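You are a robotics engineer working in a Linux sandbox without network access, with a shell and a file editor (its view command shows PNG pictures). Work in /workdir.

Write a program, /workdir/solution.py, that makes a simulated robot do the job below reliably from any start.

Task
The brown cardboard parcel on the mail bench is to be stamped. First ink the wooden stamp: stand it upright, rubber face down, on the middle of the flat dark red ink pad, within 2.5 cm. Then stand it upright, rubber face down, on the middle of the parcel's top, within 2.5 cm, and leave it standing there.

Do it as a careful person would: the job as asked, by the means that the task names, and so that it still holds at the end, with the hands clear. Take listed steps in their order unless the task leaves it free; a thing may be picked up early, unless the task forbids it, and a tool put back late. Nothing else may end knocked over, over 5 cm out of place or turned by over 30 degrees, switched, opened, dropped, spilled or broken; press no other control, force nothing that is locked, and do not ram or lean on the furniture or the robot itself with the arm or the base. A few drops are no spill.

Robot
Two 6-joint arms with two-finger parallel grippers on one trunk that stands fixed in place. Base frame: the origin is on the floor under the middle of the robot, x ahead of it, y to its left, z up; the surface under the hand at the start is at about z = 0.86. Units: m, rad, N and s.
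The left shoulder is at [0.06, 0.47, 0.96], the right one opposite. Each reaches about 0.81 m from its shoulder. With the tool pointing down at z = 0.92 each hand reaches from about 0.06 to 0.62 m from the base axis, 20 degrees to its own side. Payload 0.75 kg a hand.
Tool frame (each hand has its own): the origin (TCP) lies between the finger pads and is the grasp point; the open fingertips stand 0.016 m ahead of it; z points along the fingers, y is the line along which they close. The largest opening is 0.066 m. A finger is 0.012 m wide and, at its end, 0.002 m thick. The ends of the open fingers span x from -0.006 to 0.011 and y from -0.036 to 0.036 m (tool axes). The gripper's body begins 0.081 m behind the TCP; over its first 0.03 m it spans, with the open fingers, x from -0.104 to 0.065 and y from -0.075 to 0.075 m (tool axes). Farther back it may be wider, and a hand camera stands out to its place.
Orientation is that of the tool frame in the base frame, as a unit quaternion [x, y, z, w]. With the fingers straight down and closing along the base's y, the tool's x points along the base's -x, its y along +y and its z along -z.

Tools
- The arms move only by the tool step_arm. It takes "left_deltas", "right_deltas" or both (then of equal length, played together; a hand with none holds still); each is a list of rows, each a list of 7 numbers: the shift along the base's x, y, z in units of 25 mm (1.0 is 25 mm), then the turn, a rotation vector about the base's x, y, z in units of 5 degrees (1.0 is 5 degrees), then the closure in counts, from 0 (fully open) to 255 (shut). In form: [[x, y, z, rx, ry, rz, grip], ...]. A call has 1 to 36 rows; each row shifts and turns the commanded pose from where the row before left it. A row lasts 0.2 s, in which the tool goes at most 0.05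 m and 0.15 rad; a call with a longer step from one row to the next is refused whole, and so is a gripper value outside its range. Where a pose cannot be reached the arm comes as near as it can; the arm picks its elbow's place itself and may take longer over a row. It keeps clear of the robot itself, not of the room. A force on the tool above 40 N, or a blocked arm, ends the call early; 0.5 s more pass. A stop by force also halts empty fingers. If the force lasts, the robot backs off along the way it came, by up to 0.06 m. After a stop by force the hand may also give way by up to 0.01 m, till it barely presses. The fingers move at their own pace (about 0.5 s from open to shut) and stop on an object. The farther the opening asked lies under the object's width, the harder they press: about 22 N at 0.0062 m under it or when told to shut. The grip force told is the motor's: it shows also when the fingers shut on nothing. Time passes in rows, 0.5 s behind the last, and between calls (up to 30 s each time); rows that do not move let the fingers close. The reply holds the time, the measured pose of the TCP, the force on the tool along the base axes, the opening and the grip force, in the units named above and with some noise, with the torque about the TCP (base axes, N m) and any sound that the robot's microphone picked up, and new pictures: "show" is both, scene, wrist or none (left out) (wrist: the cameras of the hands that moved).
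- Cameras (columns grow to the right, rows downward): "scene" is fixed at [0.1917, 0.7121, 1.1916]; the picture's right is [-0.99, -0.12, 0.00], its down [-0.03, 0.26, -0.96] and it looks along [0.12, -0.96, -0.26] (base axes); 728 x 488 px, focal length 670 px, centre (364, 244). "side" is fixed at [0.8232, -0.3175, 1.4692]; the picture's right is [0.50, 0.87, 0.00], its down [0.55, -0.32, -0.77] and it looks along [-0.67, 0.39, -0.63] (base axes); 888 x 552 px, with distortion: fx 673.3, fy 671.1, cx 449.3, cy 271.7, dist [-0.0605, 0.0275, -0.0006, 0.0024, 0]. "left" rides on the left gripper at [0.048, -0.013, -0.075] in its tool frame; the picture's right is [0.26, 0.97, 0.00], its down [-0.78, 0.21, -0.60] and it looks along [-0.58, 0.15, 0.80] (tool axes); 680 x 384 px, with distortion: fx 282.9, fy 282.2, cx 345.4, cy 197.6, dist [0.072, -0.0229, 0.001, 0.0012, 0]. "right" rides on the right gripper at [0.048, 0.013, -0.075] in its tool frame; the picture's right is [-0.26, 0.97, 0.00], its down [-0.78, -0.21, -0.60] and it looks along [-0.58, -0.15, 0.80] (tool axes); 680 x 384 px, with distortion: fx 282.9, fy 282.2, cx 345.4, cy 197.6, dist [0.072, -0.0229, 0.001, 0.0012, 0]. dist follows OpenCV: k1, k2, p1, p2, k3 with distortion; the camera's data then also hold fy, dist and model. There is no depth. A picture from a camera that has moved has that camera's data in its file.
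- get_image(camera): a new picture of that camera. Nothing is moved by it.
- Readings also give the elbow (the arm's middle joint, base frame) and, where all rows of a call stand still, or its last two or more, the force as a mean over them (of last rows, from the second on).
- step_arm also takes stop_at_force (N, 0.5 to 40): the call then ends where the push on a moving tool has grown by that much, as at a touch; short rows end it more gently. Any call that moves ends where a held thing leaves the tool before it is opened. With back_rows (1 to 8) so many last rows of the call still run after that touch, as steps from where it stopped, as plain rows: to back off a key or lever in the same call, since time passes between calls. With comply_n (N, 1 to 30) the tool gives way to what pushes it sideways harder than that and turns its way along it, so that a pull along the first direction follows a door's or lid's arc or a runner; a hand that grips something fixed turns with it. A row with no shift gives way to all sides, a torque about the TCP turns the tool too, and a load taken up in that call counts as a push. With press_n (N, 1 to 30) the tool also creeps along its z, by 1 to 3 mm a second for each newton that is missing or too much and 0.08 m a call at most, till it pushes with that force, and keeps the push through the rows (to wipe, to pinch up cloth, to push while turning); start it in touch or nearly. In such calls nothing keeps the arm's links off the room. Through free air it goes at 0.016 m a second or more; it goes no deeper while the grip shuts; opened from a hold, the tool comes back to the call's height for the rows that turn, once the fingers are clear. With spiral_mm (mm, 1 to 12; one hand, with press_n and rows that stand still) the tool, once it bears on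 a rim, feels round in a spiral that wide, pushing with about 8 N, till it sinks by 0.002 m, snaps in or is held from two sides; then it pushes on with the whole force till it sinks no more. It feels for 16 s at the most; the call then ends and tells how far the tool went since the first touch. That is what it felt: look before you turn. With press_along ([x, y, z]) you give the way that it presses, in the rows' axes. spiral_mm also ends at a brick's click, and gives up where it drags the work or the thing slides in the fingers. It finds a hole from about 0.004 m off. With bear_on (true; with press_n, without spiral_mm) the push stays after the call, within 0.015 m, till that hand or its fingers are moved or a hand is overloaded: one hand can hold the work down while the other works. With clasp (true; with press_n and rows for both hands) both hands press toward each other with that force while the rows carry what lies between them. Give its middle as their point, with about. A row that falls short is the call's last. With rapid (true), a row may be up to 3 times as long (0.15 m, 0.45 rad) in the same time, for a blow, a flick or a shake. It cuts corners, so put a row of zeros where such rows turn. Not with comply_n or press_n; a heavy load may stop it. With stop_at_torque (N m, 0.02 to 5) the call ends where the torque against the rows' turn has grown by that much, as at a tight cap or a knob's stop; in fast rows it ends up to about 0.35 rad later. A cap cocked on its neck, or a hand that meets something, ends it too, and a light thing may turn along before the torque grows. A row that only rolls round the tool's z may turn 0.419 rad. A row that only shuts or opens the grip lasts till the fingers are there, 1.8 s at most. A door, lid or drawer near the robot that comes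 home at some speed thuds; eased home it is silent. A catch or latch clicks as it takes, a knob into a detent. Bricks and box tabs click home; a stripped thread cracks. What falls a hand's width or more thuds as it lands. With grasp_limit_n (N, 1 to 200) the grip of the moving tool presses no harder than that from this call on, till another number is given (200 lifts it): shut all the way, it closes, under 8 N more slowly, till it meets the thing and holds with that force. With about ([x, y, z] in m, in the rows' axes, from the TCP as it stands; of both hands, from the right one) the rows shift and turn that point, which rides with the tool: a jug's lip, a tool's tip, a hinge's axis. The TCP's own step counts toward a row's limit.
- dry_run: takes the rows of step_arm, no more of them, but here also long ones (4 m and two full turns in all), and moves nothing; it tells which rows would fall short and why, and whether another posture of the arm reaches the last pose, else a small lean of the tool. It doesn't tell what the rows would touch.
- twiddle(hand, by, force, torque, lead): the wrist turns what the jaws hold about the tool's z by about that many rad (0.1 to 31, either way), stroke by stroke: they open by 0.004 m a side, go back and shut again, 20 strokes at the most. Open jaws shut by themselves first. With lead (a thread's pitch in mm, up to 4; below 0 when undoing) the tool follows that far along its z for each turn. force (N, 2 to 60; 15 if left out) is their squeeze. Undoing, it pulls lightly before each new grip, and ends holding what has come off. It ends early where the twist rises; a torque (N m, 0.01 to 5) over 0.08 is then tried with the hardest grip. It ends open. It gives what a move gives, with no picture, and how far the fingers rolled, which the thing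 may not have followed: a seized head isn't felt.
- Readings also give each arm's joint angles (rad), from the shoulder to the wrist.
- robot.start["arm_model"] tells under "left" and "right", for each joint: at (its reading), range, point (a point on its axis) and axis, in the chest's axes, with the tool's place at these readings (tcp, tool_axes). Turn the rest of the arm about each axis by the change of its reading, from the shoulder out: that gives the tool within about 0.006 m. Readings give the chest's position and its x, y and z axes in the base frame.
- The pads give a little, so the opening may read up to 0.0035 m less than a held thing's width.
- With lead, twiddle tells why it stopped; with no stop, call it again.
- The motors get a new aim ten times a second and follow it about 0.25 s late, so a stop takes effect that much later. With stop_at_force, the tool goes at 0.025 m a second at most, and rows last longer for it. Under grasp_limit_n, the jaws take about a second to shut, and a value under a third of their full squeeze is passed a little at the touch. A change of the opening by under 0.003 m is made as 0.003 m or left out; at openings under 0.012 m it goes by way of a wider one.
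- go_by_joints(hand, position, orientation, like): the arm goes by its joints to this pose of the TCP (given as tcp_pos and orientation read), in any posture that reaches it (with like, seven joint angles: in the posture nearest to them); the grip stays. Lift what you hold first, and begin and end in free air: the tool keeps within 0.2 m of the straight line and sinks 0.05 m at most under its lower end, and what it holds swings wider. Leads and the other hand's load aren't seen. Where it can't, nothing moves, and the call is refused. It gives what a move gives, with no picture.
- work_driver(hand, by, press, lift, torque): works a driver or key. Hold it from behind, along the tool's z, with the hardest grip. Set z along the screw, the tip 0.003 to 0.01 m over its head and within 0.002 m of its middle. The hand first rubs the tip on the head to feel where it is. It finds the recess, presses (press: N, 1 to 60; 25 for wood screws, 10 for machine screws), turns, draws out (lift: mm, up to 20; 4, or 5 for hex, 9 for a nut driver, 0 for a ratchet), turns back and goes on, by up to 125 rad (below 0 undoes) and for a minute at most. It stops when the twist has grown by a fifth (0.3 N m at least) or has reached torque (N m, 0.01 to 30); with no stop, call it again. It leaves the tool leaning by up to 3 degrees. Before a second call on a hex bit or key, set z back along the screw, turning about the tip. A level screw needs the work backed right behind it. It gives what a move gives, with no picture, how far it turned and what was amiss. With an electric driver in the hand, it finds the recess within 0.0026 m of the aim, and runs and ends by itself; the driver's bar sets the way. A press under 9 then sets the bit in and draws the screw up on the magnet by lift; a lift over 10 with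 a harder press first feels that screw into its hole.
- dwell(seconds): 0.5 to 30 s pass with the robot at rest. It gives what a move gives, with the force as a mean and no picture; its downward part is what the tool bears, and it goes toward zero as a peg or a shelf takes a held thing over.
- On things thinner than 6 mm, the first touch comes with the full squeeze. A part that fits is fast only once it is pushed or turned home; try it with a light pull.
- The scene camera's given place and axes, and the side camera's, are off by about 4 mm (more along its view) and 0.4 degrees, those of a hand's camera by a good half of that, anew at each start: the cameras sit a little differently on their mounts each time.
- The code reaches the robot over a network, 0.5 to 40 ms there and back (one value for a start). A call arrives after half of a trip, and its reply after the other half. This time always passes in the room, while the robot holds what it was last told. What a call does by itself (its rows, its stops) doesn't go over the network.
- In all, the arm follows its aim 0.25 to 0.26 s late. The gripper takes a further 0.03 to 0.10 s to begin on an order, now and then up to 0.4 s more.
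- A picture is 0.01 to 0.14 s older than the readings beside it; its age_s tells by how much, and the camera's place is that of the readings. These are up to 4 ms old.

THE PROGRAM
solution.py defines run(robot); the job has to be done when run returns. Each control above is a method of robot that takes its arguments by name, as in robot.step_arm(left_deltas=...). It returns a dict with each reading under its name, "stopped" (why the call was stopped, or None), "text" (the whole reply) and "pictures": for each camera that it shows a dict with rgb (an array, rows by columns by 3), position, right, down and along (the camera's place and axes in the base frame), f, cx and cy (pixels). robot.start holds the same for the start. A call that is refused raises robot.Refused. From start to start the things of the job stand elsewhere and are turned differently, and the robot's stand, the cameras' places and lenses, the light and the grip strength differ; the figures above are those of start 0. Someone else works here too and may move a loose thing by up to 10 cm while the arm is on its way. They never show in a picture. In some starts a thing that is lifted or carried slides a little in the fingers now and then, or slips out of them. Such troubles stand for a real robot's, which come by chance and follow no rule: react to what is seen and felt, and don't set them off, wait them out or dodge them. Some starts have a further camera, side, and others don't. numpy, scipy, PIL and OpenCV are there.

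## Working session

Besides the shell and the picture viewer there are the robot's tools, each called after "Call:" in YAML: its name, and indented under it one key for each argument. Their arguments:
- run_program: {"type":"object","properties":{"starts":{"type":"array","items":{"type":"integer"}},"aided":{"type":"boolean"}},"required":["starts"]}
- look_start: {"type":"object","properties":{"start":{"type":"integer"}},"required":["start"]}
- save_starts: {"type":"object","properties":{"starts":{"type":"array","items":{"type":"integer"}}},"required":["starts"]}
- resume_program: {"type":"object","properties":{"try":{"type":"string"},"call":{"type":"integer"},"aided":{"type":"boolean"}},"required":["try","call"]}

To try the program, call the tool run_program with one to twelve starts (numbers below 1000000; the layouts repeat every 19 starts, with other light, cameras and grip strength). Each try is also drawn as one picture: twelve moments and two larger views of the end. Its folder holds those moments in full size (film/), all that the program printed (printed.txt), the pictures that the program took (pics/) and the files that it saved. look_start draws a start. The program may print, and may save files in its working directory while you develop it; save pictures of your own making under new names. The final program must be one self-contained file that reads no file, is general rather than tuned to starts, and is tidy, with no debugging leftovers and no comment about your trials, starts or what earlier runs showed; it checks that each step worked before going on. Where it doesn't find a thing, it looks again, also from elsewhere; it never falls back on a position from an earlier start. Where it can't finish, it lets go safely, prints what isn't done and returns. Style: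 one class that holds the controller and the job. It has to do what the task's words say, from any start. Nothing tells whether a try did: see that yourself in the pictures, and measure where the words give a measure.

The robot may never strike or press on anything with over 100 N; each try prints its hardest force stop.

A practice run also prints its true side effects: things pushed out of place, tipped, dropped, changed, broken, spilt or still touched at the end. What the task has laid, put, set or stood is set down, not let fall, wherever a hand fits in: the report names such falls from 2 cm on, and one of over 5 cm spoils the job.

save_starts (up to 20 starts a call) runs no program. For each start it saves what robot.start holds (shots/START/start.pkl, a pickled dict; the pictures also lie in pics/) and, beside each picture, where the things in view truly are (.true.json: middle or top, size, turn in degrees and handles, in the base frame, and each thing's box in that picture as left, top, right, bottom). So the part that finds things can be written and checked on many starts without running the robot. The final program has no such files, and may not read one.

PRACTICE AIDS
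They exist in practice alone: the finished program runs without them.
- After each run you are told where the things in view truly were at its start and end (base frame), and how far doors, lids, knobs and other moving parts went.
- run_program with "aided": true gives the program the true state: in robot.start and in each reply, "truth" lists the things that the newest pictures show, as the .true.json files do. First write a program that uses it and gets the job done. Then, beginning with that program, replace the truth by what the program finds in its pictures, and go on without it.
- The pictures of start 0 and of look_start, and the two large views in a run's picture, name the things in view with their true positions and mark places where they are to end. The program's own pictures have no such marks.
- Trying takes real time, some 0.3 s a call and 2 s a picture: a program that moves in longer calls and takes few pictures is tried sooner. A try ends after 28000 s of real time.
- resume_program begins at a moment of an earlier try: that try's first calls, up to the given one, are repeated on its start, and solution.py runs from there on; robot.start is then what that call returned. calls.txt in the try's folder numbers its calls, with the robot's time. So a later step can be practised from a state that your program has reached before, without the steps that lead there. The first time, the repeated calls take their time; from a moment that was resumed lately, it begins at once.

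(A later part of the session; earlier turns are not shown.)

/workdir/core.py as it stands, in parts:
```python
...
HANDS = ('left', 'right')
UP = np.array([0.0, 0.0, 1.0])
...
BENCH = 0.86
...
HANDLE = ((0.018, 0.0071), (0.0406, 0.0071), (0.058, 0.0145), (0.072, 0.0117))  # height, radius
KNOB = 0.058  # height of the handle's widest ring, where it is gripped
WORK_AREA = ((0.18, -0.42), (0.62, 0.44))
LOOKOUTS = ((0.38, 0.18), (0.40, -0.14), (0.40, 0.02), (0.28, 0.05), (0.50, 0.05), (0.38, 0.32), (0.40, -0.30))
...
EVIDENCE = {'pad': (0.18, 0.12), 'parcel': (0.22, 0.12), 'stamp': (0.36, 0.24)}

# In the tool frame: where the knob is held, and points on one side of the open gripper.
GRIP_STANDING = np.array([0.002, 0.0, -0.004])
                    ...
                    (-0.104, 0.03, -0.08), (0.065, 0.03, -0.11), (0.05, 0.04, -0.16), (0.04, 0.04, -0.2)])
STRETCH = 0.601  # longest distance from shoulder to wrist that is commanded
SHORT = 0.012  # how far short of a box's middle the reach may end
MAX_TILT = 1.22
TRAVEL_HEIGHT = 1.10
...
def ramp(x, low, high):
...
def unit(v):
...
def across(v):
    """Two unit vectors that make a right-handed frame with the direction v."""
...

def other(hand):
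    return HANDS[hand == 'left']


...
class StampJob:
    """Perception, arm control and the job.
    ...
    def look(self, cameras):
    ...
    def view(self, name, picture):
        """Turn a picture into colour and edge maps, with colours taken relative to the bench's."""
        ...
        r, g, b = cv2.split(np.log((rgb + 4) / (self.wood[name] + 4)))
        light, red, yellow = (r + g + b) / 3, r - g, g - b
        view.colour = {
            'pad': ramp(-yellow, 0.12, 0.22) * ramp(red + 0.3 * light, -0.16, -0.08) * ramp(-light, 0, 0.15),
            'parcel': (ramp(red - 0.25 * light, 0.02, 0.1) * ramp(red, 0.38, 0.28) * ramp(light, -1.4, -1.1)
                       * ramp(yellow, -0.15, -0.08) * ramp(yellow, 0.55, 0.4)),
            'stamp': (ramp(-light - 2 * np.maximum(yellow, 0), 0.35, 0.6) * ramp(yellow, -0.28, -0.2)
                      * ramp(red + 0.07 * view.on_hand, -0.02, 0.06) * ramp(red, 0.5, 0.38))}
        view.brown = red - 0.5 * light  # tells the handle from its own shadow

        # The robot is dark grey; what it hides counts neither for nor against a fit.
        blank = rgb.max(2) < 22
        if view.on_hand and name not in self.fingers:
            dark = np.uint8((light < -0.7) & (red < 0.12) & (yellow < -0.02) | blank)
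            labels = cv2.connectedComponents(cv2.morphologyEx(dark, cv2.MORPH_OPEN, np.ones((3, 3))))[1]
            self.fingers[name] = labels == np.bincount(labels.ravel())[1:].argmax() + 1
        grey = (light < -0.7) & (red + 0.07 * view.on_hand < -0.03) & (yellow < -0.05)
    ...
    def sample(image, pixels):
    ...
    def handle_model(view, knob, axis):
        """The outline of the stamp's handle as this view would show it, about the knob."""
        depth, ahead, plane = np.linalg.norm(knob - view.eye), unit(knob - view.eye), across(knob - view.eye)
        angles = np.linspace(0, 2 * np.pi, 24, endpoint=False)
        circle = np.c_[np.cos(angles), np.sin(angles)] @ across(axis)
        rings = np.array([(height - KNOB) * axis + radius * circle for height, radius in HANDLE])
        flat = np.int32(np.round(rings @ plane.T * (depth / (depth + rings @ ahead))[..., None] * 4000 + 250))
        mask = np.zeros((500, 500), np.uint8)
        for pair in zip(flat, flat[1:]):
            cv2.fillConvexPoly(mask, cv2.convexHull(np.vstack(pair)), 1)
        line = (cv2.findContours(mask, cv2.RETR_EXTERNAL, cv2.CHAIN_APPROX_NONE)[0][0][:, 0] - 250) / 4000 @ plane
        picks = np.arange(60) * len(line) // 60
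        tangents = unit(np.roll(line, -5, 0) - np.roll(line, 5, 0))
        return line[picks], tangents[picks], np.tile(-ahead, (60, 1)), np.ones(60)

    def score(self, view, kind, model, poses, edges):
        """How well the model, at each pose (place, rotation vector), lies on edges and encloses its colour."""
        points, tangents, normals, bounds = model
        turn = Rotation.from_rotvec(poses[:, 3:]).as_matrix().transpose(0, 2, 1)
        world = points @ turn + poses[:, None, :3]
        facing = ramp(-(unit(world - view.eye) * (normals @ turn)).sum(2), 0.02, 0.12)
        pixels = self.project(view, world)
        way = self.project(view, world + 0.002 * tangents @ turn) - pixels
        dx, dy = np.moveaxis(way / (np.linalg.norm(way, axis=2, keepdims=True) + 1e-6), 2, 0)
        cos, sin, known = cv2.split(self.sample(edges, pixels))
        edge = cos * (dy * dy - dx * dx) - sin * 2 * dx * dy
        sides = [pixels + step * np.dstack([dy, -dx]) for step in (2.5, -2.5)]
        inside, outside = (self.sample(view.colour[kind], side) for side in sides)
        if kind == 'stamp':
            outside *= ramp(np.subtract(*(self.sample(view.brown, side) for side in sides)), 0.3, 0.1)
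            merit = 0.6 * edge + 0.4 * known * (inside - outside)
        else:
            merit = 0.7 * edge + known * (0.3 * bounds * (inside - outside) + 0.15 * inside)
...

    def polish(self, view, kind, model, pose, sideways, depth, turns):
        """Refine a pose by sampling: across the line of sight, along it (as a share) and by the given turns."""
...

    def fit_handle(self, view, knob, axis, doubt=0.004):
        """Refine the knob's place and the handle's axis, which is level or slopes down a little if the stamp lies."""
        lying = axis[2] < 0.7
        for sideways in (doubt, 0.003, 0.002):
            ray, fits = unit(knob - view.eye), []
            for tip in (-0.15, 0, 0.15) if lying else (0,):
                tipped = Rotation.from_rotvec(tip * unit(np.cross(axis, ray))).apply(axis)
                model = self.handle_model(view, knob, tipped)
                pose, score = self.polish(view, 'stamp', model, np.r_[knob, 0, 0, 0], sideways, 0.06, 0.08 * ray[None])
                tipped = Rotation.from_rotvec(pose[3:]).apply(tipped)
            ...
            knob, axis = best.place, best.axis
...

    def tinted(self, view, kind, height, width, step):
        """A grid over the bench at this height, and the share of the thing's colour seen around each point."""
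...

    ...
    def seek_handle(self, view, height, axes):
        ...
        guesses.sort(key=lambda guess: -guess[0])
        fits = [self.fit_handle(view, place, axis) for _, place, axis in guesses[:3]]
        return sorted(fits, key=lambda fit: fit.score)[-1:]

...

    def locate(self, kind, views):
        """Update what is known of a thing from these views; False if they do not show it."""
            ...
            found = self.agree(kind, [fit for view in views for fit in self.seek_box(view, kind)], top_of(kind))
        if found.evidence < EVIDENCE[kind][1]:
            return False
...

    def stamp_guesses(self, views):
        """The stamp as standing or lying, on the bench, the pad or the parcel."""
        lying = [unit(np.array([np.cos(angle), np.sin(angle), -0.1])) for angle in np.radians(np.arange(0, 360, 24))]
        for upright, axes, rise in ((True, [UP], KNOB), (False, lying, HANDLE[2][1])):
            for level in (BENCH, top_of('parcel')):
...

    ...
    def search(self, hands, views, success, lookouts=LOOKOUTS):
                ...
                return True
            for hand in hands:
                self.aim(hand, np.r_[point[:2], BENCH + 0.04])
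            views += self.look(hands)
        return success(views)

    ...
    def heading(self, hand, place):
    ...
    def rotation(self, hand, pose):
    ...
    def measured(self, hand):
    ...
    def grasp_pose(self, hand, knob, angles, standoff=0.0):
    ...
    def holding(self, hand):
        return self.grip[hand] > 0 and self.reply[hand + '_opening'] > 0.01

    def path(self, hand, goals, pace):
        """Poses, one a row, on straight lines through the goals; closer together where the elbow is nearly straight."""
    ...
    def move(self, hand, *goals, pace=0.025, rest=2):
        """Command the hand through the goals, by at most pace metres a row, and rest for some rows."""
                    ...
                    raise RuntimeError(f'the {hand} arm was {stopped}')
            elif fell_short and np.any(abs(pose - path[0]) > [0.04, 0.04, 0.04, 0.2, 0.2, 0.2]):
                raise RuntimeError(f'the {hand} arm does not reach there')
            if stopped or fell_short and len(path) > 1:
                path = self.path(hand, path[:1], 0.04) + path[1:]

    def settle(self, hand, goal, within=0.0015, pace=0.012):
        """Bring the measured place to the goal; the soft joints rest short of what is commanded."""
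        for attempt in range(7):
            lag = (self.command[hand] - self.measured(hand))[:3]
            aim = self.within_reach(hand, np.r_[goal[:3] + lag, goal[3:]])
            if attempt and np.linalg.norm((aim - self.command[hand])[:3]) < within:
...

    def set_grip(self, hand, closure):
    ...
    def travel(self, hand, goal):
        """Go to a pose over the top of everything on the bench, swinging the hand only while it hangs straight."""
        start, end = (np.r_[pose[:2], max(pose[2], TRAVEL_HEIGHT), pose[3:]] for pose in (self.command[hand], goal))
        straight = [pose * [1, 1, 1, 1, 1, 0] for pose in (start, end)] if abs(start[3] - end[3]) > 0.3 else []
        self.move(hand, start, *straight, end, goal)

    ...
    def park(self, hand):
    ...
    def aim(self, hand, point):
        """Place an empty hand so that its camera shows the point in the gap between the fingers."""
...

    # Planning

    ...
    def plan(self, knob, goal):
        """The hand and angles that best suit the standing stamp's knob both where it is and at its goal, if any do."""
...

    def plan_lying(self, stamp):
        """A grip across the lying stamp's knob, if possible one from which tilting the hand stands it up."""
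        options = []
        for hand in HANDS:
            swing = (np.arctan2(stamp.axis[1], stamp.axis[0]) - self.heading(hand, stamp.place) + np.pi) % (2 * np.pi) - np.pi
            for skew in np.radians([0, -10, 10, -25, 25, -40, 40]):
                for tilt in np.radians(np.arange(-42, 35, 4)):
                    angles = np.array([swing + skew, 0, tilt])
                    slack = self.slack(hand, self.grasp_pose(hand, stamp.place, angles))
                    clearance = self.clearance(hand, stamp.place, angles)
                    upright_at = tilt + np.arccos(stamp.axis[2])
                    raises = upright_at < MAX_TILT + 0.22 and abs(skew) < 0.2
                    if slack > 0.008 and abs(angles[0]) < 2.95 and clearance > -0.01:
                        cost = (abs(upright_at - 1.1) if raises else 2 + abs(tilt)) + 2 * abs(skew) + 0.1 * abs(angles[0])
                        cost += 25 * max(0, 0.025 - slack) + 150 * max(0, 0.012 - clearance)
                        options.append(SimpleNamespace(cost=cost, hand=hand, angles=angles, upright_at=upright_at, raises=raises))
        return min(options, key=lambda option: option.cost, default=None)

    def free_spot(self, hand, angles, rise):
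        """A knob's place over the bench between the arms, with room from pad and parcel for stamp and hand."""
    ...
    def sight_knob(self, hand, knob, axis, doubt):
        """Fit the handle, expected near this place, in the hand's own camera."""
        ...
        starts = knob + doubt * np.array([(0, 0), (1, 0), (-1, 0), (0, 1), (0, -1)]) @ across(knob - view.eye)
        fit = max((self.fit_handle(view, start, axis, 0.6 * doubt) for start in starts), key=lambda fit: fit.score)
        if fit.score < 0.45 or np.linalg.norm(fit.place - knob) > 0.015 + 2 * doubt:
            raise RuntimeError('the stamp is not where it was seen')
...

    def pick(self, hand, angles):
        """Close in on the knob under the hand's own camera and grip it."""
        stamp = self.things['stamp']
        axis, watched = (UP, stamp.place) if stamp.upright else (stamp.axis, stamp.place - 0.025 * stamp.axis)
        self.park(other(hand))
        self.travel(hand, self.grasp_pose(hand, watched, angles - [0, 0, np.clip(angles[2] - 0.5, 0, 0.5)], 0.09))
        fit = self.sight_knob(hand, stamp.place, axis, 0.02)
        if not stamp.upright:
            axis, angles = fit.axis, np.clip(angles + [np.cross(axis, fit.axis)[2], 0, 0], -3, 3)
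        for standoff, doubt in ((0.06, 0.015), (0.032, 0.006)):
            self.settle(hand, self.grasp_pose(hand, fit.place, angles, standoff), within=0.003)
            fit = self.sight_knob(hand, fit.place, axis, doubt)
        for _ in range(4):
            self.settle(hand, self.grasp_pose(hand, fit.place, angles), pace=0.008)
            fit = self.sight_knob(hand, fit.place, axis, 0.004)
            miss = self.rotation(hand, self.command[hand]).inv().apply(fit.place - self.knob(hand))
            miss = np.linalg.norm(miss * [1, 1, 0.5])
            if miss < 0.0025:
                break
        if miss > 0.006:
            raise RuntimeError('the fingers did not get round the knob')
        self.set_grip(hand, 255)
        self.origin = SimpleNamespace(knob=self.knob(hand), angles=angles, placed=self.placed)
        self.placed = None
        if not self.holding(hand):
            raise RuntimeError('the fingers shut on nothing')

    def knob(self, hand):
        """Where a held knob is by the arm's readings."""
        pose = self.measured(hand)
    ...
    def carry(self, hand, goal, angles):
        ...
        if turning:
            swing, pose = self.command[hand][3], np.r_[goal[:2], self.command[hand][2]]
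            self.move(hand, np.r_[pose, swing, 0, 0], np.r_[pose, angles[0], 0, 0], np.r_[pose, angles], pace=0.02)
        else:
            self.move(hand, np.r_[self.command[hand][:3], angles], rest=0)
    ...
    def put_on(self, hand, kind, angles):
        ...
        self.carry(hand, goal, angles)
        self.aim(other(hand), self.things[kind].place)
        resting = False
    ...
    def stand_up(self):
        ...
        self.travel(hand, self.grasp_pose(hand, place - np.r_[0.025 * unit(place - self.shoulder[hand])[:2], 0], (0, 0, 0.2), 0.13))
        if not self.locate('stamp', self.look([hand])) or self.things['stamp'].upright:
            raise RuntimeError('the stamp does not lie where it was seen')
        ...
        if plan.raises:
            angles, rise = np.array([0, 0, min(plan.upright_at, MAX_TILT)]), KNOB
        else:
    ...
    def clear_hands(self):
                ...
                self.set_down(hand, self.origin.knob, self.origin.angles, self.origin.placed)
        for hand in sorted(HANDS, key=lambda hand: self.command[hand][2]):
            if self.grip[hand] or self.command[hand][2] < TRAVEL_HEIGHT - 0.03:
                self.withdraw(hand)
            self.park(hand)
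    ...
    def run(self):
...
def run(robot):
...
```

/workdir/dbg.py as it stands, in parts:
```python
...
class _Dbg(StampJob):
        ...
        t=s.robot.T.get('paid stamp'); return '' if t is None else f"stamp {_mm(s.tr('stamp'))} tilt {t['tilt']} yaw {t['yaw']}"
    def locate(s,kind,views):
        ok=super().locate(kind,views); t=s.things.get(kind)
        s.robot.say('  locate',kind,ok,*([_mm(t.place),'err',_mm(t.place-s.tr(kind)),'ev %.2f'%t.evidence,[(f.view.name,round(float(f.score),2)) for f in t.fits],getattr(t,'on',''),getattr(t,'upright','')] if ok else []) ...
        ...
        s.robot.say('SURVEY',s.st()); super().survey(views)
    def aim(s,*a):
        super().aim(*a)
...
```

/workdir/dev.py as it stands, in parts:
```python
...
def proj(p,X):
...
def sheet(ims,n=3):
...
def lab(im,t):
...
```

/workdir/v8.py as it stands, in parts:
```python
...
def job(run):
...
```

View /workdir/tmp/o.png

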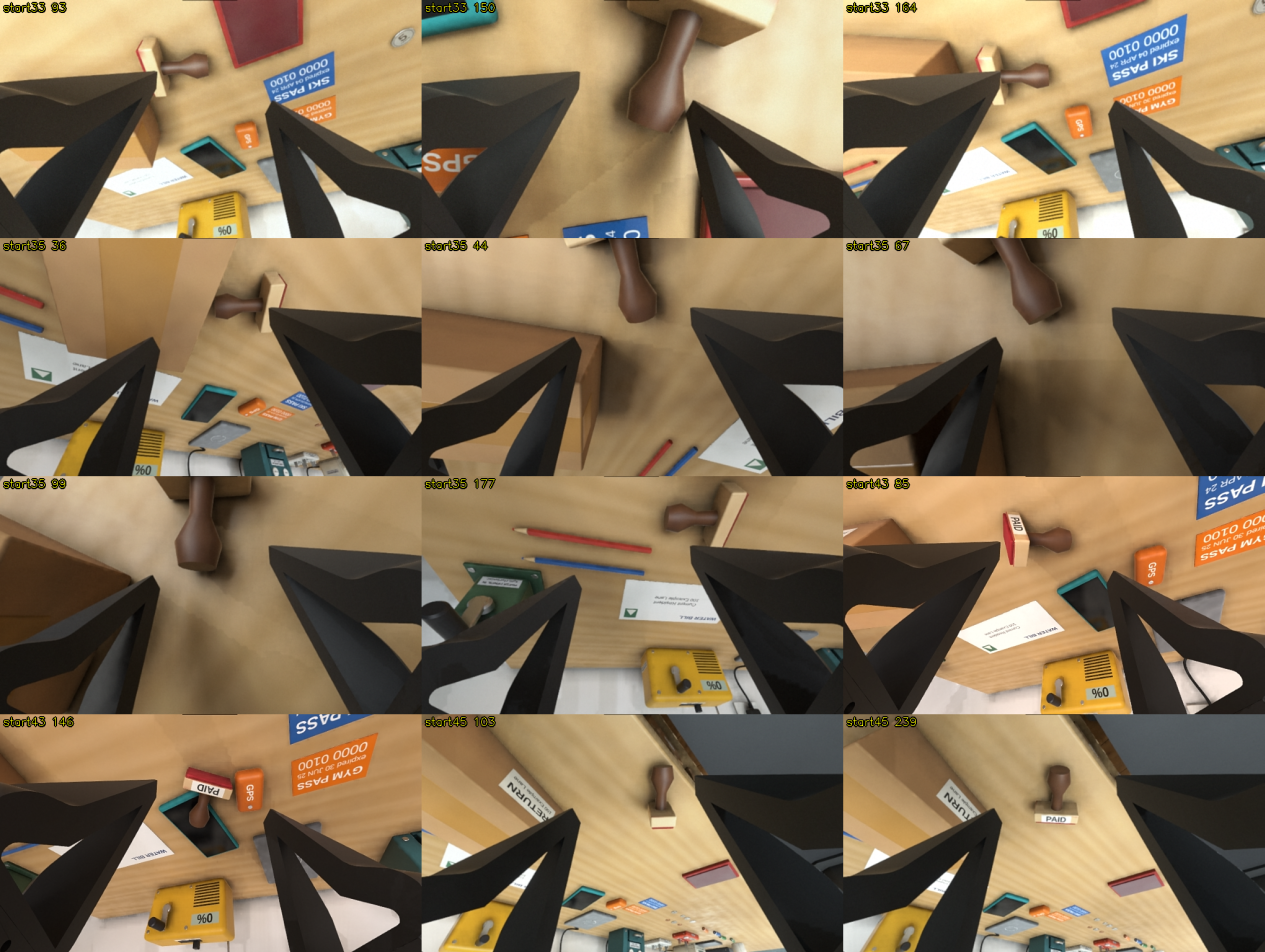

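```bash
cd /workdir && cp core.py core_v4.py && grep -ho "lag \[[^]]*\]" runs/013*/dbg.txt runs/014*/dbg.txt | tr -d '[],' | awk '{print $4}' | sort -n | tail -3 | tr '\n' ' ' && python - <<'E'
s=open('core.py').read()
def rep(a,b,n=1):
    global s
    assert s.count(a)==n,(a,s.count(a)); s=s.replace(a,b)
def cut(a,b,new):
    global s
    i=s.index(a); j=s.index(b,i); s=s[:i]+new+s[j:]
rep("KNOB = 0.058  # height of the handle's widest ring, where it is gripped\n",
    "KNOB = 0.058  # height of the handle's widest ring, where a standing stamp is gripped\nNECK = 0.033  # height at which a lying stamp is gripped\n")
cut("# In the tool frame: where","STRETCH =",'''# In the tool frame: where the handle is held, and points on one side of the open gripper.
GRIP_STANDING = np.array([0.002, 0.0, -0.004])
GRIP_LYING = np.array([0.002, 0.0, 0.004])
GRIPPER = np.array([(0, 0.036, 0), (0.012, 0.05, -0.02), (0.015, 0.065, -0.05), (0.03, 0.075, -0.08), (0.065, 0.03, -0.08),
                    (-0.05, 0.06, -0.08), (-0.104, 0.03, -0.08), (0.065, 0.03, -0.11), (0.05, 0.04, -0.16), (0.04, 0.04, -0.2)])
''')
rep("""        return line[picks], tangents[picks], np.tile(-ahead, (60, 1)), np.ones(60)
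""","""        # Seen from the foot's side, the stamp's block hides the root of the handle.
        from_foot = unit(knob + (HANDLE[0][0] - KNOB) * axis - view.eye) @ axis
        heights = KNOB + line[picks] @ axis / (1.001 - (ahead @ axis) ** 2)
        shown = (from_foot < 0) | (heights > 0.022 + 0.02 * from_foot)
        return line[picks], tangents[picks], np.outer(shown, -ahead), np.ones(60)
""")
cut("    def fit_handle","    def tinted",'''    def fit_handle(self, view, knob, axis, doubt=0.004):
        for sideways in (doubt, 0.003, 0.002):
            model = self.handle_model(view, knob, axis)
            turns = 0.08 * unit(knob - view.eye)[None]
            pose, score = self.polish(view, 'stamp', model, np.r_[knob, 0, 0, 0], sideways, 0.06, turns)
            knob, axis = pose[:3], Rotation.from_rotvec(pose[3:]).apply(axis)
        return SimpleNamespace(view=view, place=knob, axis=axis, score=score)

''')
rep("""        lying = [unit(np.array([np.cos(angle), np.sin(angle), -0.1])) for angle in np.radians(np.arange(0, 360, 24))]
""","""        lying = [unit(np.array([np.cos(yaw), np.sin(yaw), slope])) for yaw in np.radians(np.arange(0, 360, 24)) for slope in (0, -0.3)]
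""")
rep("""        fits = [self.fit_handle(view, place, axis) for _, place, axis in guesses[:3]]""","""        fits = [self.fit_handle(view, place, axis) for _, place, axis in guesses[:3 + len(axes) // 10]]""")
rep("def locate(self, kind, views):","def locate(self, kind, views, rigour=1.0):")
rep("if found.evidence < EVIDENCE[kind][1]:","if found.evidence < rigour * EVIDENCE[kind][1]:")
rep("""            for hand in hands:
                self.aim(hand, np.r_[point[:2], BENCH + 0.04])
""","""            self.aim(hands, np.r_[point[:2], BENCH + 0.04])
""")
cut("    def aim","    # Planning",'''    def aim(self, hands, point):
        """Place empty hands so that their cameras show the point; the nearer arm goes first and so makes room."""
        for hand in sorted(hands, key=lambda hand: np.linalg.norm(point - self.shoulder[hand])):
            way = point[:2] - self.shoulder[hand][:2]
            distance = np.linalg.norm(way)
            radius = np.clip(distance - 0.24, 0.2, 0.5)
            tilt = np.arctan2(distance - radius + 0.06, TRAVEL_HEIGHT + 0.06 - point[2]) - np.radians(36)
            self.travel(hand, np.r_[self.shoulder[hand][:2] + unit(way) * radius, TRAVEL_HEIGHT, 0, 0, tilt])

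''')
rep("self.aim(other(hand), self.things[kind].place)","self.aim([other(hand)], self.things[kind].place)",2)
rep("""                    for hand in sorted(HANDS, key=lambda hand: self.command[hand][2]):
                        self.aim(hand, place - 0.03 * UP)
""","""                    self.aim(HANDS, place - 0.03 * UP)
""")
rep("""            elif fell_short and np.any(abs(pose - path[0]) > [0.04, 0.04, 0.04, 0.2, 0.2, 0.2]):
                raise RuntimeError(f'the {hand} arm does not reach there')
""","")
rep("""            lag = (self.command[hand] - self.measured(hand))[:3]
""","""            lag = np.clip((self.command[hand] - self.measured(hand))[:3], [-0.025, -0.025, -0.01], 0.045)
""")
rep("""        start, end = (np.r_[pose[:2], max(pose[2], TRAVEL_HEIGHT), pose[3:]] for pose in (self.command[hand], goal))
""","""        start, end = (np.maximum(pose, [-9, -9, TRAVEL_HEIGHT, -9, -9, 0]) for pose in (self.command[hand], goal))
""")
cut("    def plan_lying","    def free_spot",'''    def plan_lying(self, stamp):
        """A grip across the lying stamp's neck, if possible one from which tilting the hand stands it up."""
        neck, options = stamp.place - (KNOB - NECK) * stamp.axis, []
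        for hand in HANDS:
            swing = (np.arctan2(stamp.axis[1], stamp.axis[0]) - self.heading(hand, neck) + np.pi) % (2 * np.pi) - np.pi
            for tilt in np.radians(np.arange(-32, 33, 4)):
                angles = np.array([np.clip(swing, -2.95, 2.95), 0, tilt])
                slack = self.slack(hand, self.grasp_pose(hand, neck, angles, 0.02))
                clearance = self.clearance(hand, neck, angles)
                raises = tilt < -0.25
                if slack > 0 and clearance > -0.01:
                    cost = (abs(tilt + 0.5) if raises else 2 + abs(tilt)) + 0.1 * abs(swing) + 3 * abs(swing - angles[0])
                    cost += 25 * max(0, 0.025 - slack) + 150 * max(0, 0.012 - clearance)
                    options.append(SimpleNamespace(cost=cost, hand=hand, angles=angles, raises=raises))
        return min(options, key=lambda option: option.cost, default=None)

''')
cut("    def pick","    def knob(",'''    def pick(self, hand, angles):
        """Close in under the hand's own camera and grip the stamp: by its knob if it stands, else by its neck."""
        stamp = self.things['stamp']
        axis, below = (UP, 0) if stamp.upright else (stamp.axis, KNOB - NECK)
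        milder = np.r_[angles[:2], max(angles[2] - np.clip(angles[2] - 0.5, 0, 0.5), -0.2)]
        self.park(other(hand))
        self.travel(hand, self.grasp_pose(hand, stamp.place - below * axis, milder, 0.09))
        fit = self.sight_knob(hand, stamp.place, axis, 0.02)
        if not stamp.upright:
            axis, angles = fit.axis, np.clip(angles + [np.cross(axis, fit.axis)[2], 0, 0], -3, 3)
        for standoff, doubt in ((0.06, 0.015), (0.032, 0.006)):
            self.settle(hand, self.grasp_pose(hand, fit.place - below * axis, angles, standoff), within=0.003)
            fit = self.sight_knob(hand, fit.place, axis, doubt)
        for _ in range(4):
            self.settle(hand, self.grasp_pose(hand, fit.place - below * axis, angles), pace=0.008)
            fit = self.sight_knob(hand, fit.place, axis, 0.004)
            miss = self.rotation(hand, self.command[hand]).inv().apply(fit.place - below * axis - self.knob(hand))
            miss = np.linalg.norm(miss * [1, 1, 0.5])
            if miss < 0.0025:
                break
        if miss > 0.006:
            raise RuntimeError('the fingers did not get round the handle')
        self.set_grip(hand, 255)
        self.origin = SimpleNamespace(knob=self.knob(hand), angles=angles, placed=self.placed)
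        self.placed = None
        if not self.holding(hand):
            raise RuntimeError('the fingers shut on nothing')

''')
rep("self.reply[hand + '_opening'] > 0.01","self.reply[hand + '_opening'] > 0.006")
rep("""            swing, pose = self.command[hand][3], np.r_[goal[:2], self.command[hand][2]]
            self.move(hand, np.r_[pose, swing, 0, 0], np.r_[pose, angles[0], 0, 0], np.r_[pose, angles], pace=0.02)
""","""            swing, over = self.command[hand][3], np.r_[goal[:2], height]
            self.move(hand, np.r_[start[:2], height, swing, 0, 0], np.r_[over, angles[0], 0, 0], np.r_[over, angles], pace=0.02)
""")
rep("self.locate('stamp', self.look([hand])) or","self.locate('stamp', self.look([hand]), 0.55) or")
rep("np.array([0, 0, min(plan.upright_at, MAX_TILT)]), KNOB","np.array([0, 0, 1.05]), NECK")
rep("if fit.score < 0.45 or","if fit.score < 0.4 + 0.05 * axis[2] or")
open('core.py','w').write(s)
E
cat > ev4.py <<'E'
import sys,time
from v8 import *
from core import *
from multiprocessing import Pool
cv2.setNumThreads(1)
def one(run):
    j,L=job(run); out=[]
    V=[j.view(n,p) for n,p in L[0][1]['pictures'].items()]
    j.locate('pad',V); j.locate('parcel',V); seen={}
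    for i,(tag,r) in enumerate(L):
        if r['call']!='get_image': continue
        t=[t for t in r['truth'] if t['name']=='paid stamp'][0]
        if t['tilt']<45: continue
        (c,p),=r['pictures'].items()
        if c not in HANDS: continue
        key=(round(t['centre'][0],2),round(t['centre'][1],2),tag=='knob'); 
        if tag!='knob' and r[c+'_tcp_pos'][2]>1.05: continue
        seen[key]=seen.get(key,0)+1
        if seen[key]>(5 if tag=='knob' else 1): continue
        v=j.view(c,p); a=np.radians(t['yaw']+90*(t['tilt']<100)); sl=np.cos(np.radians(t['tilt']))
        if tag!='knob':
            ok=j.locate('stamp',[v],0.55); f=j.things.get('stamp')
            out.append(f"{run[4:]} {r['n']} close {ok} "+(f"up {f.upright} ev {f.evidence:.2f} yawerr {(np.degrees(np.arctan2(f.axis[1],f.axis[0])-a)+90)%180-90:.0f} slope {f.axis[2]:.2f}/{sl:.2f}" if ok else ''))
        else:
            best=None
            for sg in(1,-1):
                ax=unit(np.array([sg*np.cos(a),sg*np.sin(a),sl])); k=np.array(t['centre'])+0.022*ax; k[2]=0.8745
                st=k+0.012*np.array([(0,0),(1,0),(-1,0),(0,1),(0,-1),(1.5,1.5),(-1.5,1.5),(1.5,-1.5),(-1.5,-1.5)])@across(k-v.eye)
                for s_ in st:
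                    f=j.fit_handle(v,s_,ax,0.008)
                    if best is None or f.score>best[0].score: best=(f,k)
            f,k=best; e=f"{f.score:.2f} {np.round((f.place-k)*1000).astype(int).tolist()}"
            if out and 'knob' in out[-1]: out[-1]+=' | '+e
            else: out.append(f"{run[4:]} {r['n']} knob "+e)
    return out
if __name__=='__main__':
    with Pool(2) as P:
        for o in P.map(one,sys.argv[1:]): print('\n'.join(o))
E
time python ev4.py 015_start28 015_start33 015_start35 015_start43 015_start45
```

```text
8 11 12 start28 40 close True up False ev 0.32 yawerr -2 slope -0.00/-0.02
start28 43 knob 0.73 [-2, -5, 1] | 0.67 [-2, -7, 0] | 0.69 [-1, -6, -1] | 0.70 [-1, -6, -2]
start33 93 close True up False ev 0.36 yawerr -8 slope -0.37/-0.02
start33 135 knob 0.59 [-6, -2, 16] | 0.49 [17, -17, -32] | 0.43 [13, 1, 0] | 0.39 [12, -2, -5]
start33 164 close True up False ev 0.39 yawerr -9 slope -0.37/-0.02
start33 258 knob 0.51 [10, -6, -23] | 0.52 [9, -5, -12]
start35 36 close True up False ev 0.37 yawerr 15 slope -0.43/-0.02
start35 39 knob 0.68 [1, -10, -3] | 0.60 [0, -8, -2] | 0.45 [5, -4, -10] | 0.40 [5, -2, -10] | 0.54 [4, -5, -30]
start35 177 close True up False ev 0.27 yawerr 1 slope -0.05/-0.02
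start35 192 knob 0.51 [1, 3, -30] | 0.43 [4, 2, -23] | 0.44 [5, 4, -24] | 0.51 [5, -3, -18] | 0.45 [7, -1, 3]
start35 247 close True up False ev 0.39 yawerr 10 slope -0.29/-0.02
start35 250 knob 0.52 [2, 4, -30] | 0.55 [-5, -1, 2] | 0.51 [-5, 0, -1] | 0.53 [4, -1, -21] | 0.42 [6, -2, -7]
start35 353 close False 
start43 85 close True up False ev 0.43 yawerr -5 slope -0.48/-0.31
start43 112 knob 0.55 [2, -2, 8] | 0.55 [3, -2, 9] | 0.56 [3, -1, 8] | 0.56 [2, -1, 6]
start43 146 close False 
start45 103 close True up False ev 0.19 yawerr -7 slope -0.03/-0.31
start45 214 knob 0.74 [-2, -5, 2] | 0.69 [-1, -6, 2] | 0.71 [0, -6, 2] | 0.40 [5, -11, -11]
start45 239 close True up False ev 0.29 yawerr 1 slope 0.01/-0.02
start45 242 knob 0.70 [-3, -3, 2] | 0.67 [-2, -4, 3] | 0.62 [0, -5, 3] | 0.66 [0, -5, 4]
start45 269 close True up False ev 0.45 yawerr -4 slope 0.05/-0.02
real	0m40.552s
user	1m14.187s
sys	0m0.540s
```

```bash
cd /workdir && cat > v9.py <<'E'
from v8 import *
from core import *
ims=[]
for run,ns in {'015_start33':(135,150),'015_start35':(44,67,99,205),'015_start28':(50,),'015_start45':(250,)}.items():
    j,L=job(run)
    K=[r for t,r in L if t=='knob' and r['call']=='get_image']
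    for n in ns:
        r=min(K,key=lambda r:abs(r['n']-n)); t=[t for t in r['truth'] if t['name']=='paid stamp'][0]; (c,p),=r['pictures'].items(); v=j.view(c,p)
        a=np.radians(t['yaw']+90); best=None
        for sg in(1,-1):
          for sl in(-.4,-.2,0,.2,.4):
            ax=unit(np.array([sg*np.cos(a),sg*np.sin(a),sl])); k=np.array(t['centre'])+0.022*ax; k[2]=0.8745
            for s_ in k+0.012*np.array([(0,0),(1,0),(-1,0),(0,1),(0,-1)])@across(k-v.eye):
                f=j.fit_handle(v,s_,ax,0.008)
                if best is None or f.score>best[0].score: best=(f,k,sl)
        f,k,sl=best; im=cv2.resize(p['rgb'][...,::-1],None,fx=2,fy=2); im=np.uint8(255*(im/255.)**.6)
        m=j.handle_model(v,f.place,f.axis)
        for q,nn in zip(proj(p,m[0]+f.place),m[2]):
            if np.any(nn) and np.isfinite(q[0]): cv2.circle(im,tuple(np.int32(q*2)),1,(0,255,0),-1)
        u=np.int32(proj(p,f.place)[0]*2); im=cv2.copyMakeBorder(im,300,300,300,300,0)[u[1]+80:u[1]+420,u[0]+150:u[0]+450]
        ims.append(lab(im,f"{run[9:]}/{r['n']} {f.score:.2f} sl{sl} dz{(f.place-k)[2]*1000:.0f}"))
cv2.imwrite('tmp/o.png',sheet(ims,4))
E
python v9.py
```

```text
(no output)
```

View /workdir/tmp/o.png

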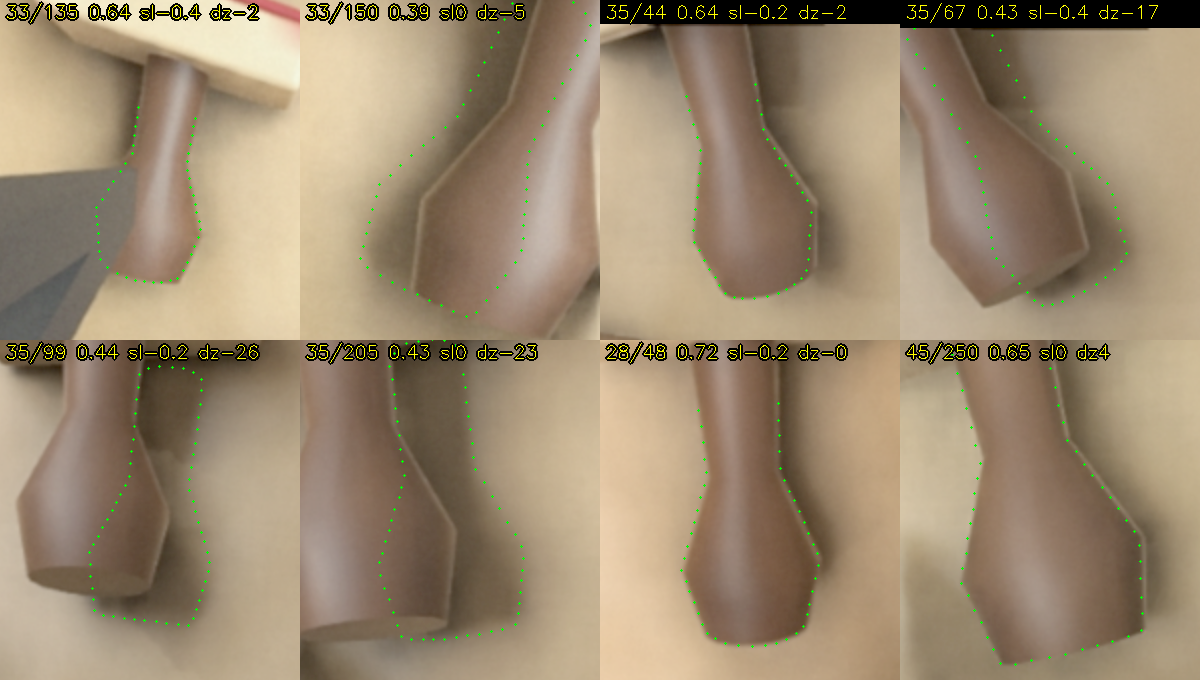

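```bash
cd /workdir && cat > v10.py <<'E'
from v8 import *
from core import *
rows=[]
for run,n in (('015_start33',150),('015_start35',67),('015_start35',205),('015_start45',250)):
    j,L=job(run); r=min([r for t,r in L if t=='knob' and r['call']=='get_image'],key=lambda r:abs(r['n']-n)); (c,p),=r['pictures'].items()
    rgb=cv2.GaussianBlur(p['rgb'].astype(np.float32),(0,0),.9)[:260,220:500]
    R,G,B=cv2.split(np.log((rgb+4)/(j.wood[c]+4))); light,red,yel=(R+G+B)/3,R-G,G-B
    f=lambda x,a,b: cv2.applyColorMap(np.uint8(ramp(x,a,b)*255),cv2.COLORMAP_JET)
    rows.append(np.vstack([lab(f(light,-2,0),'light -2..0'),lab(f(red,-.1,.4),'red -.1...4'),lab(f(yel,-.3,.3),'yel -.3...3')]))
cv2.imwrite('tmp/o.png',np.hstack(rows))
E
python v10.py
```

```text
(no output)
```

View /workdir/tmp/o.png

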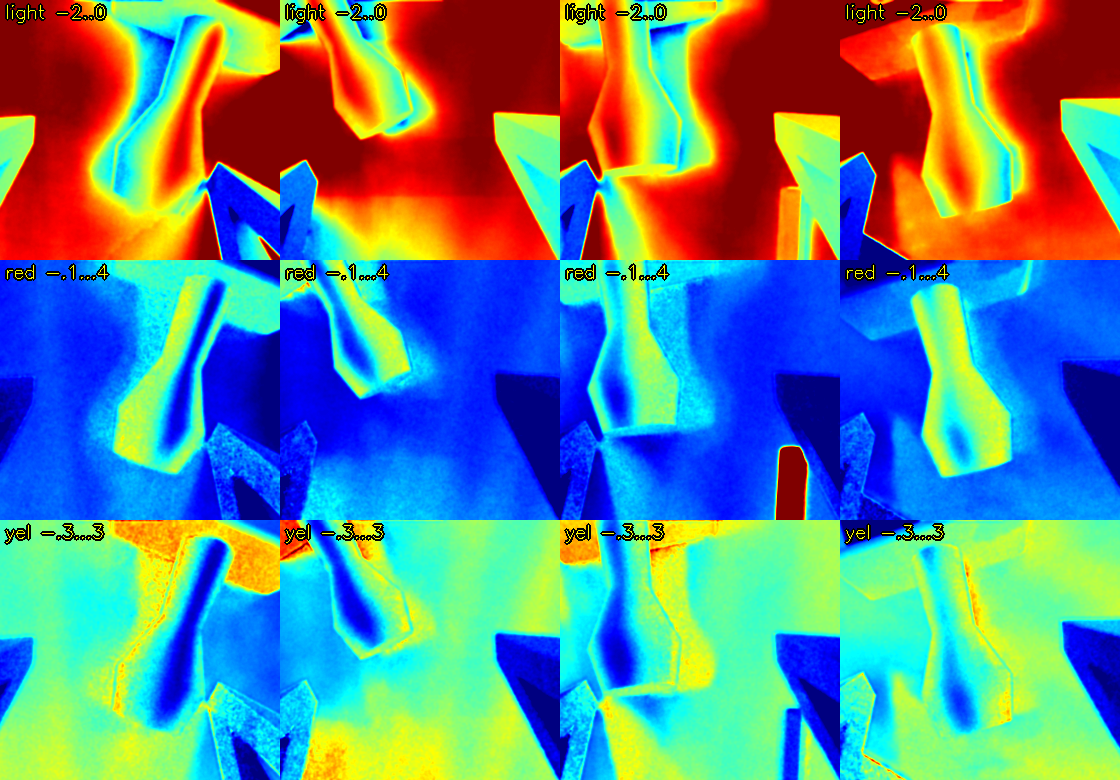

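```bash
cd /workdir && python - <<'E'
s=open('core.py').read()
def rep(a,b,n=1):
    global s
    assert s.count(a)==n,(a,s.count(a)); s=s.replace(a,b)
rep("view.brown = red - 0.5 * light  # tells","view.hue = red - 0.7 * yellow  # tells")
rep("""            outside *= ramp(np.subtract(*(self.sample(view.brown, side) for side in sides)), 0.3, 0.1)
            merit = 0.6 * edge + 0.4 * known * (inside - outside)
""","""            redder = np.clip(np.subtract(*(self.sample(view.hue, side) for side in sides)) / 0.1, -1, 1)
            merit = 0.6 * edge + 0.4 * known * (inside - outside + inside * outside * redder)
""")
open('core.py','w').write(s)
E
python ev4.py 015_start28 015_start33 015_start35 015_start43 015_start45
```

```text
start28 40 close True up False ev 0.39 yawerr -2 slope -0.00/-0.02
start28 43 knob 0.83 [-2, -5, 2] | 0.76 [-2, -7, -1] | 0.76 [-1, -6, 0] | 0.73 [0, -6, -1]
start33 93 close True up False ev 0.41 yawerr -8 slope -0.37/-0.02
start33 135 knob 0.69 [-5, -2, 12] | 0.68 [4, -3, 10] | 0.69 [4, -1, 11] | 0.65 [5, 1, 11]
start33 164 close True up False ev 0.43 yawerr -9 slope -0.37/-0.02
start33 258 knob 0.75 [3, -3, 13] | 0.59 [2, -3, 9]
start35 36 close True up False ev 0.40 yawerr 15 slope -0.43/-0.02
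start35 39 knob 0.79 [1, -10, -3] | 0.70 [0, -5, 3] | 0.70 [-3, -6, -2] | 0.64 [-4, -3, -1] | 0.64 [-2, -8, 1]
start35 177 close True up False ev 0.38 yawerr 1 slope -0.05/-0.02
start35 192 knob 0.70 [-5, -4, 4] | 0.67 [-4, -2, 2] | 0.56 [-3, 0, 2] | 0.72 [-4, -3, 2] | 0.75 [-4, -3, 3]
start35 247 close True up False ev 0.44 yawerr 11 slope -0.29/-0.02
start35 250 knob 0.69 [-5, -3, 3] | 0.71 [-5, -1, 3] | 0.60 [-5, 0, -1] | 0.70 [-5, -2, 1] | 0.69 [-4, -1, 3]
start35 353 close False 
start43 85 close True up False ev 0.46 yawerr -5 slope -0.47/-0.31
start43 112 knob 0.72 [2, -3, 8] | 0.72 [3, -2, 9] | 0.71 [3, -1, 8] | 0.66 [2, 0, 6]
start43 146 close False 
start45 103 close True up False ev 0.31 yawerr 1 slope -0.27/-0.31
start45 214 knob 0.79 [-2, -5, 2] | 0.77 [-1, -6, 1] | 0.76 [0, -6, 3] | 0.70 [1, -7, 3]
start45 239 close True up False ev 0.37 yawerr 0 slope -0.02/-0.02
start45 242 knob 0.76 [-3, -3, 1] | 0.75 [-2, -4, 3] | 0.70 [0, -5, 3] | 0.73 [0, -5, 4]
start45 269 close True up False ev 0.47 yawerr -4 slope 0.05/-0.02
```

```bash
cd /workdir && python - <<'E'
s=open('core.py').read()
def rep(a,b,n=1):
    global s
    assert s.count(a)==n,(a,s.count(a)); s=s.replace(a,b)
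rep("""NECK = 0.033  # height at which a lying stamp is gripped
""","""NECK = 0.033  # height at which a lying stamp is gripped
SLOPES = (0, -0.3)  # of the handle, when the stamp lies on the long or the short side of its block
""")
rep("""        lying = [unit(np.array([np.cos(yaw), np.sin(yaw), slope])) for yaw in np.radians(np.arange(0, 360, 24)) for slope in (0, -0.3)]
""","""        lying = [axis for yaw in np.radians(np.arange(0, 360, 24)) for axis in lying_axes([np.cos(yaw), np.sin(yaw)])]
""")
rep("""def other(hand):""","""def lying_axes(direction):
    return [unit(np.r_[unit(np.array(direction[:2])), slope]) for slope in SLOPES]


def other(hand):""")
rep("""        fit = max((self.fit_handle(view, start, axis, 0.6 * doubt) for start in starts), key=lambda fit: fit.score)
        if fit.score < 0.4 + 0.05 * axis[2] or""","""        axes = [UP] if axis[2] > 0.7 else lying_axes(axis)
        fit = max((self.fit_handle(view, start, axis, 0.6 * doubt) for start in starts for axis in axes), key=lambda fit: fit.score)
        if fit.score < 0.45 or""")
rep("""            self.settle(hand, self.grasp_pose(hand, fit.place - below * axis, angles, standoff), within=0.003)""","""            self.settle(hand, self.grasp_pose(hand, fit.place - below * fit.axis, angles, standoff), within=0.003)""")
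rep("""            self.settle(hand, self.grasp_pose(hand, fit.place - below * axis, angles), pace=0.008)""","""            self.settle(hand, self.grasp_pose(hand, fit.place - below * fit.axis, angles), pace=0.008)""")
rep("apply(fit.place - below * axis - self.knob(hand))","apply(fit.place - below * fit.axis - self.knob(hand))")
rep("[-0.025, -0.025, -0.01], 0.045)","[-0.025, -0.025, -0.013], 0.045)")
open('core.py','w').write(s)
E
cat > ev5.py <<'E'
import sys,types,glob,importlib
from dev import *
from multiprocessing import Pool
cv2.setNumThreads(1)
def one(d):
    L=pickle.load(open(d+'/log.pkl','rb')); out=[]
    for mod in('core_v2','core'):
        m=importlib.import_module(mod); j=m.StampJob(types.SimpleNamespace(start=L[0][1])); o=[]
        for n,p in L[0][1]['pictures'].items(): j.view(n,p)
        for tag,r in L:
            if tag in('knob','hover') and r['call']=='get_image':
                t=[t for t in r['truth'] if t['name']=='paid stamp'][0]; (c,p),=r['pictures'].items(); v=j.view(c,p); k=np.array(t['centre'])+[0,0,.022]
                f=max((j.fit_handle(v,s,m.UP,0.008) for s in k+0.012*np.array([(0,0),(1,0),(-1,0),(0,1),(0,-1)])@m.across(k-v.eye)),key=lambda f:f.score)
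                o.append([tag=='knob',f.score,*(f.place-k)*1000])
        out.append(o)
    return np.array(out)
if __name__=='__main__':
    with Pool(2) as P: R=np.concatenate(P.map(one,sorted(glob.glob('runs/013*'))),1)
    for kn in(1,0):
        A=R[:,R[0,:,0]==kn]; print('knob' if kn else 'hover',len(A[0]),'scores',np.percentile(A[0,:,1],[0,5,50]).round(2),np.percentile(A[1,:,1],[0,5,50]).round(2),'diff mm',np.percentile(np.linalg.norm(A[0,:,2:]-A[1,:,2:],axis=1),[50,90,100]).round(1),'err',[np.percentile(np.linalg.norm(a[:,2:],axis=1),[50,90,100]).round(1) for a in A])
E
python ev5.py; sed -i 's/    def aim(s,\*a):/    def aim(s,*a):/; s/def locate(s,kind,views):/def locate(s,kind,views,*a):/; s/super().locate(kind,views)/super().locate(kind,views,*a)/' dbg.py; python ev2.py 19 | head -6
```

```text
knob 84 scores [0.56 0.67 0.77] [0.65 0.71 0.8 ] diff mm [0.1 0.6 0.9] err [array([ 5.5, 11.7, 30.6]), array([ 5.5, 11.7, 30.6])]
hover 86 scores [0.26 0.39 0.56] [0.26 0.41 0.59] diff mm [ 2.   6.8 54.1] err [array([ 15.7,  61.1, 135.1]), array([ 16.4,  62.7, 147.8])]
all pad err [3. 7. 9.] missing [] odd [] minev [0.67, 0.78, 0.78]
all parcel err [4.  7.4 9. ] missing [] odd [] minev [0.5, 0.66, 0.66]
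all stamp err [ 3.   8.4 10. ] missing [] odd [] minev [0.76, 0.8, 0.82]
noside pad err [ 7.  12.8 18. ] missing [] odd [] minev [0.43, 0.5, 0.54]
noside parcel err [ 8. 11. 11.] missing [] odd [] minev [0.27, 0.4, 0.41]
noside stamp err [ 9.  14.2 23. ] missing [] odd [] minev [0.35, 0.37, 0.41]
```

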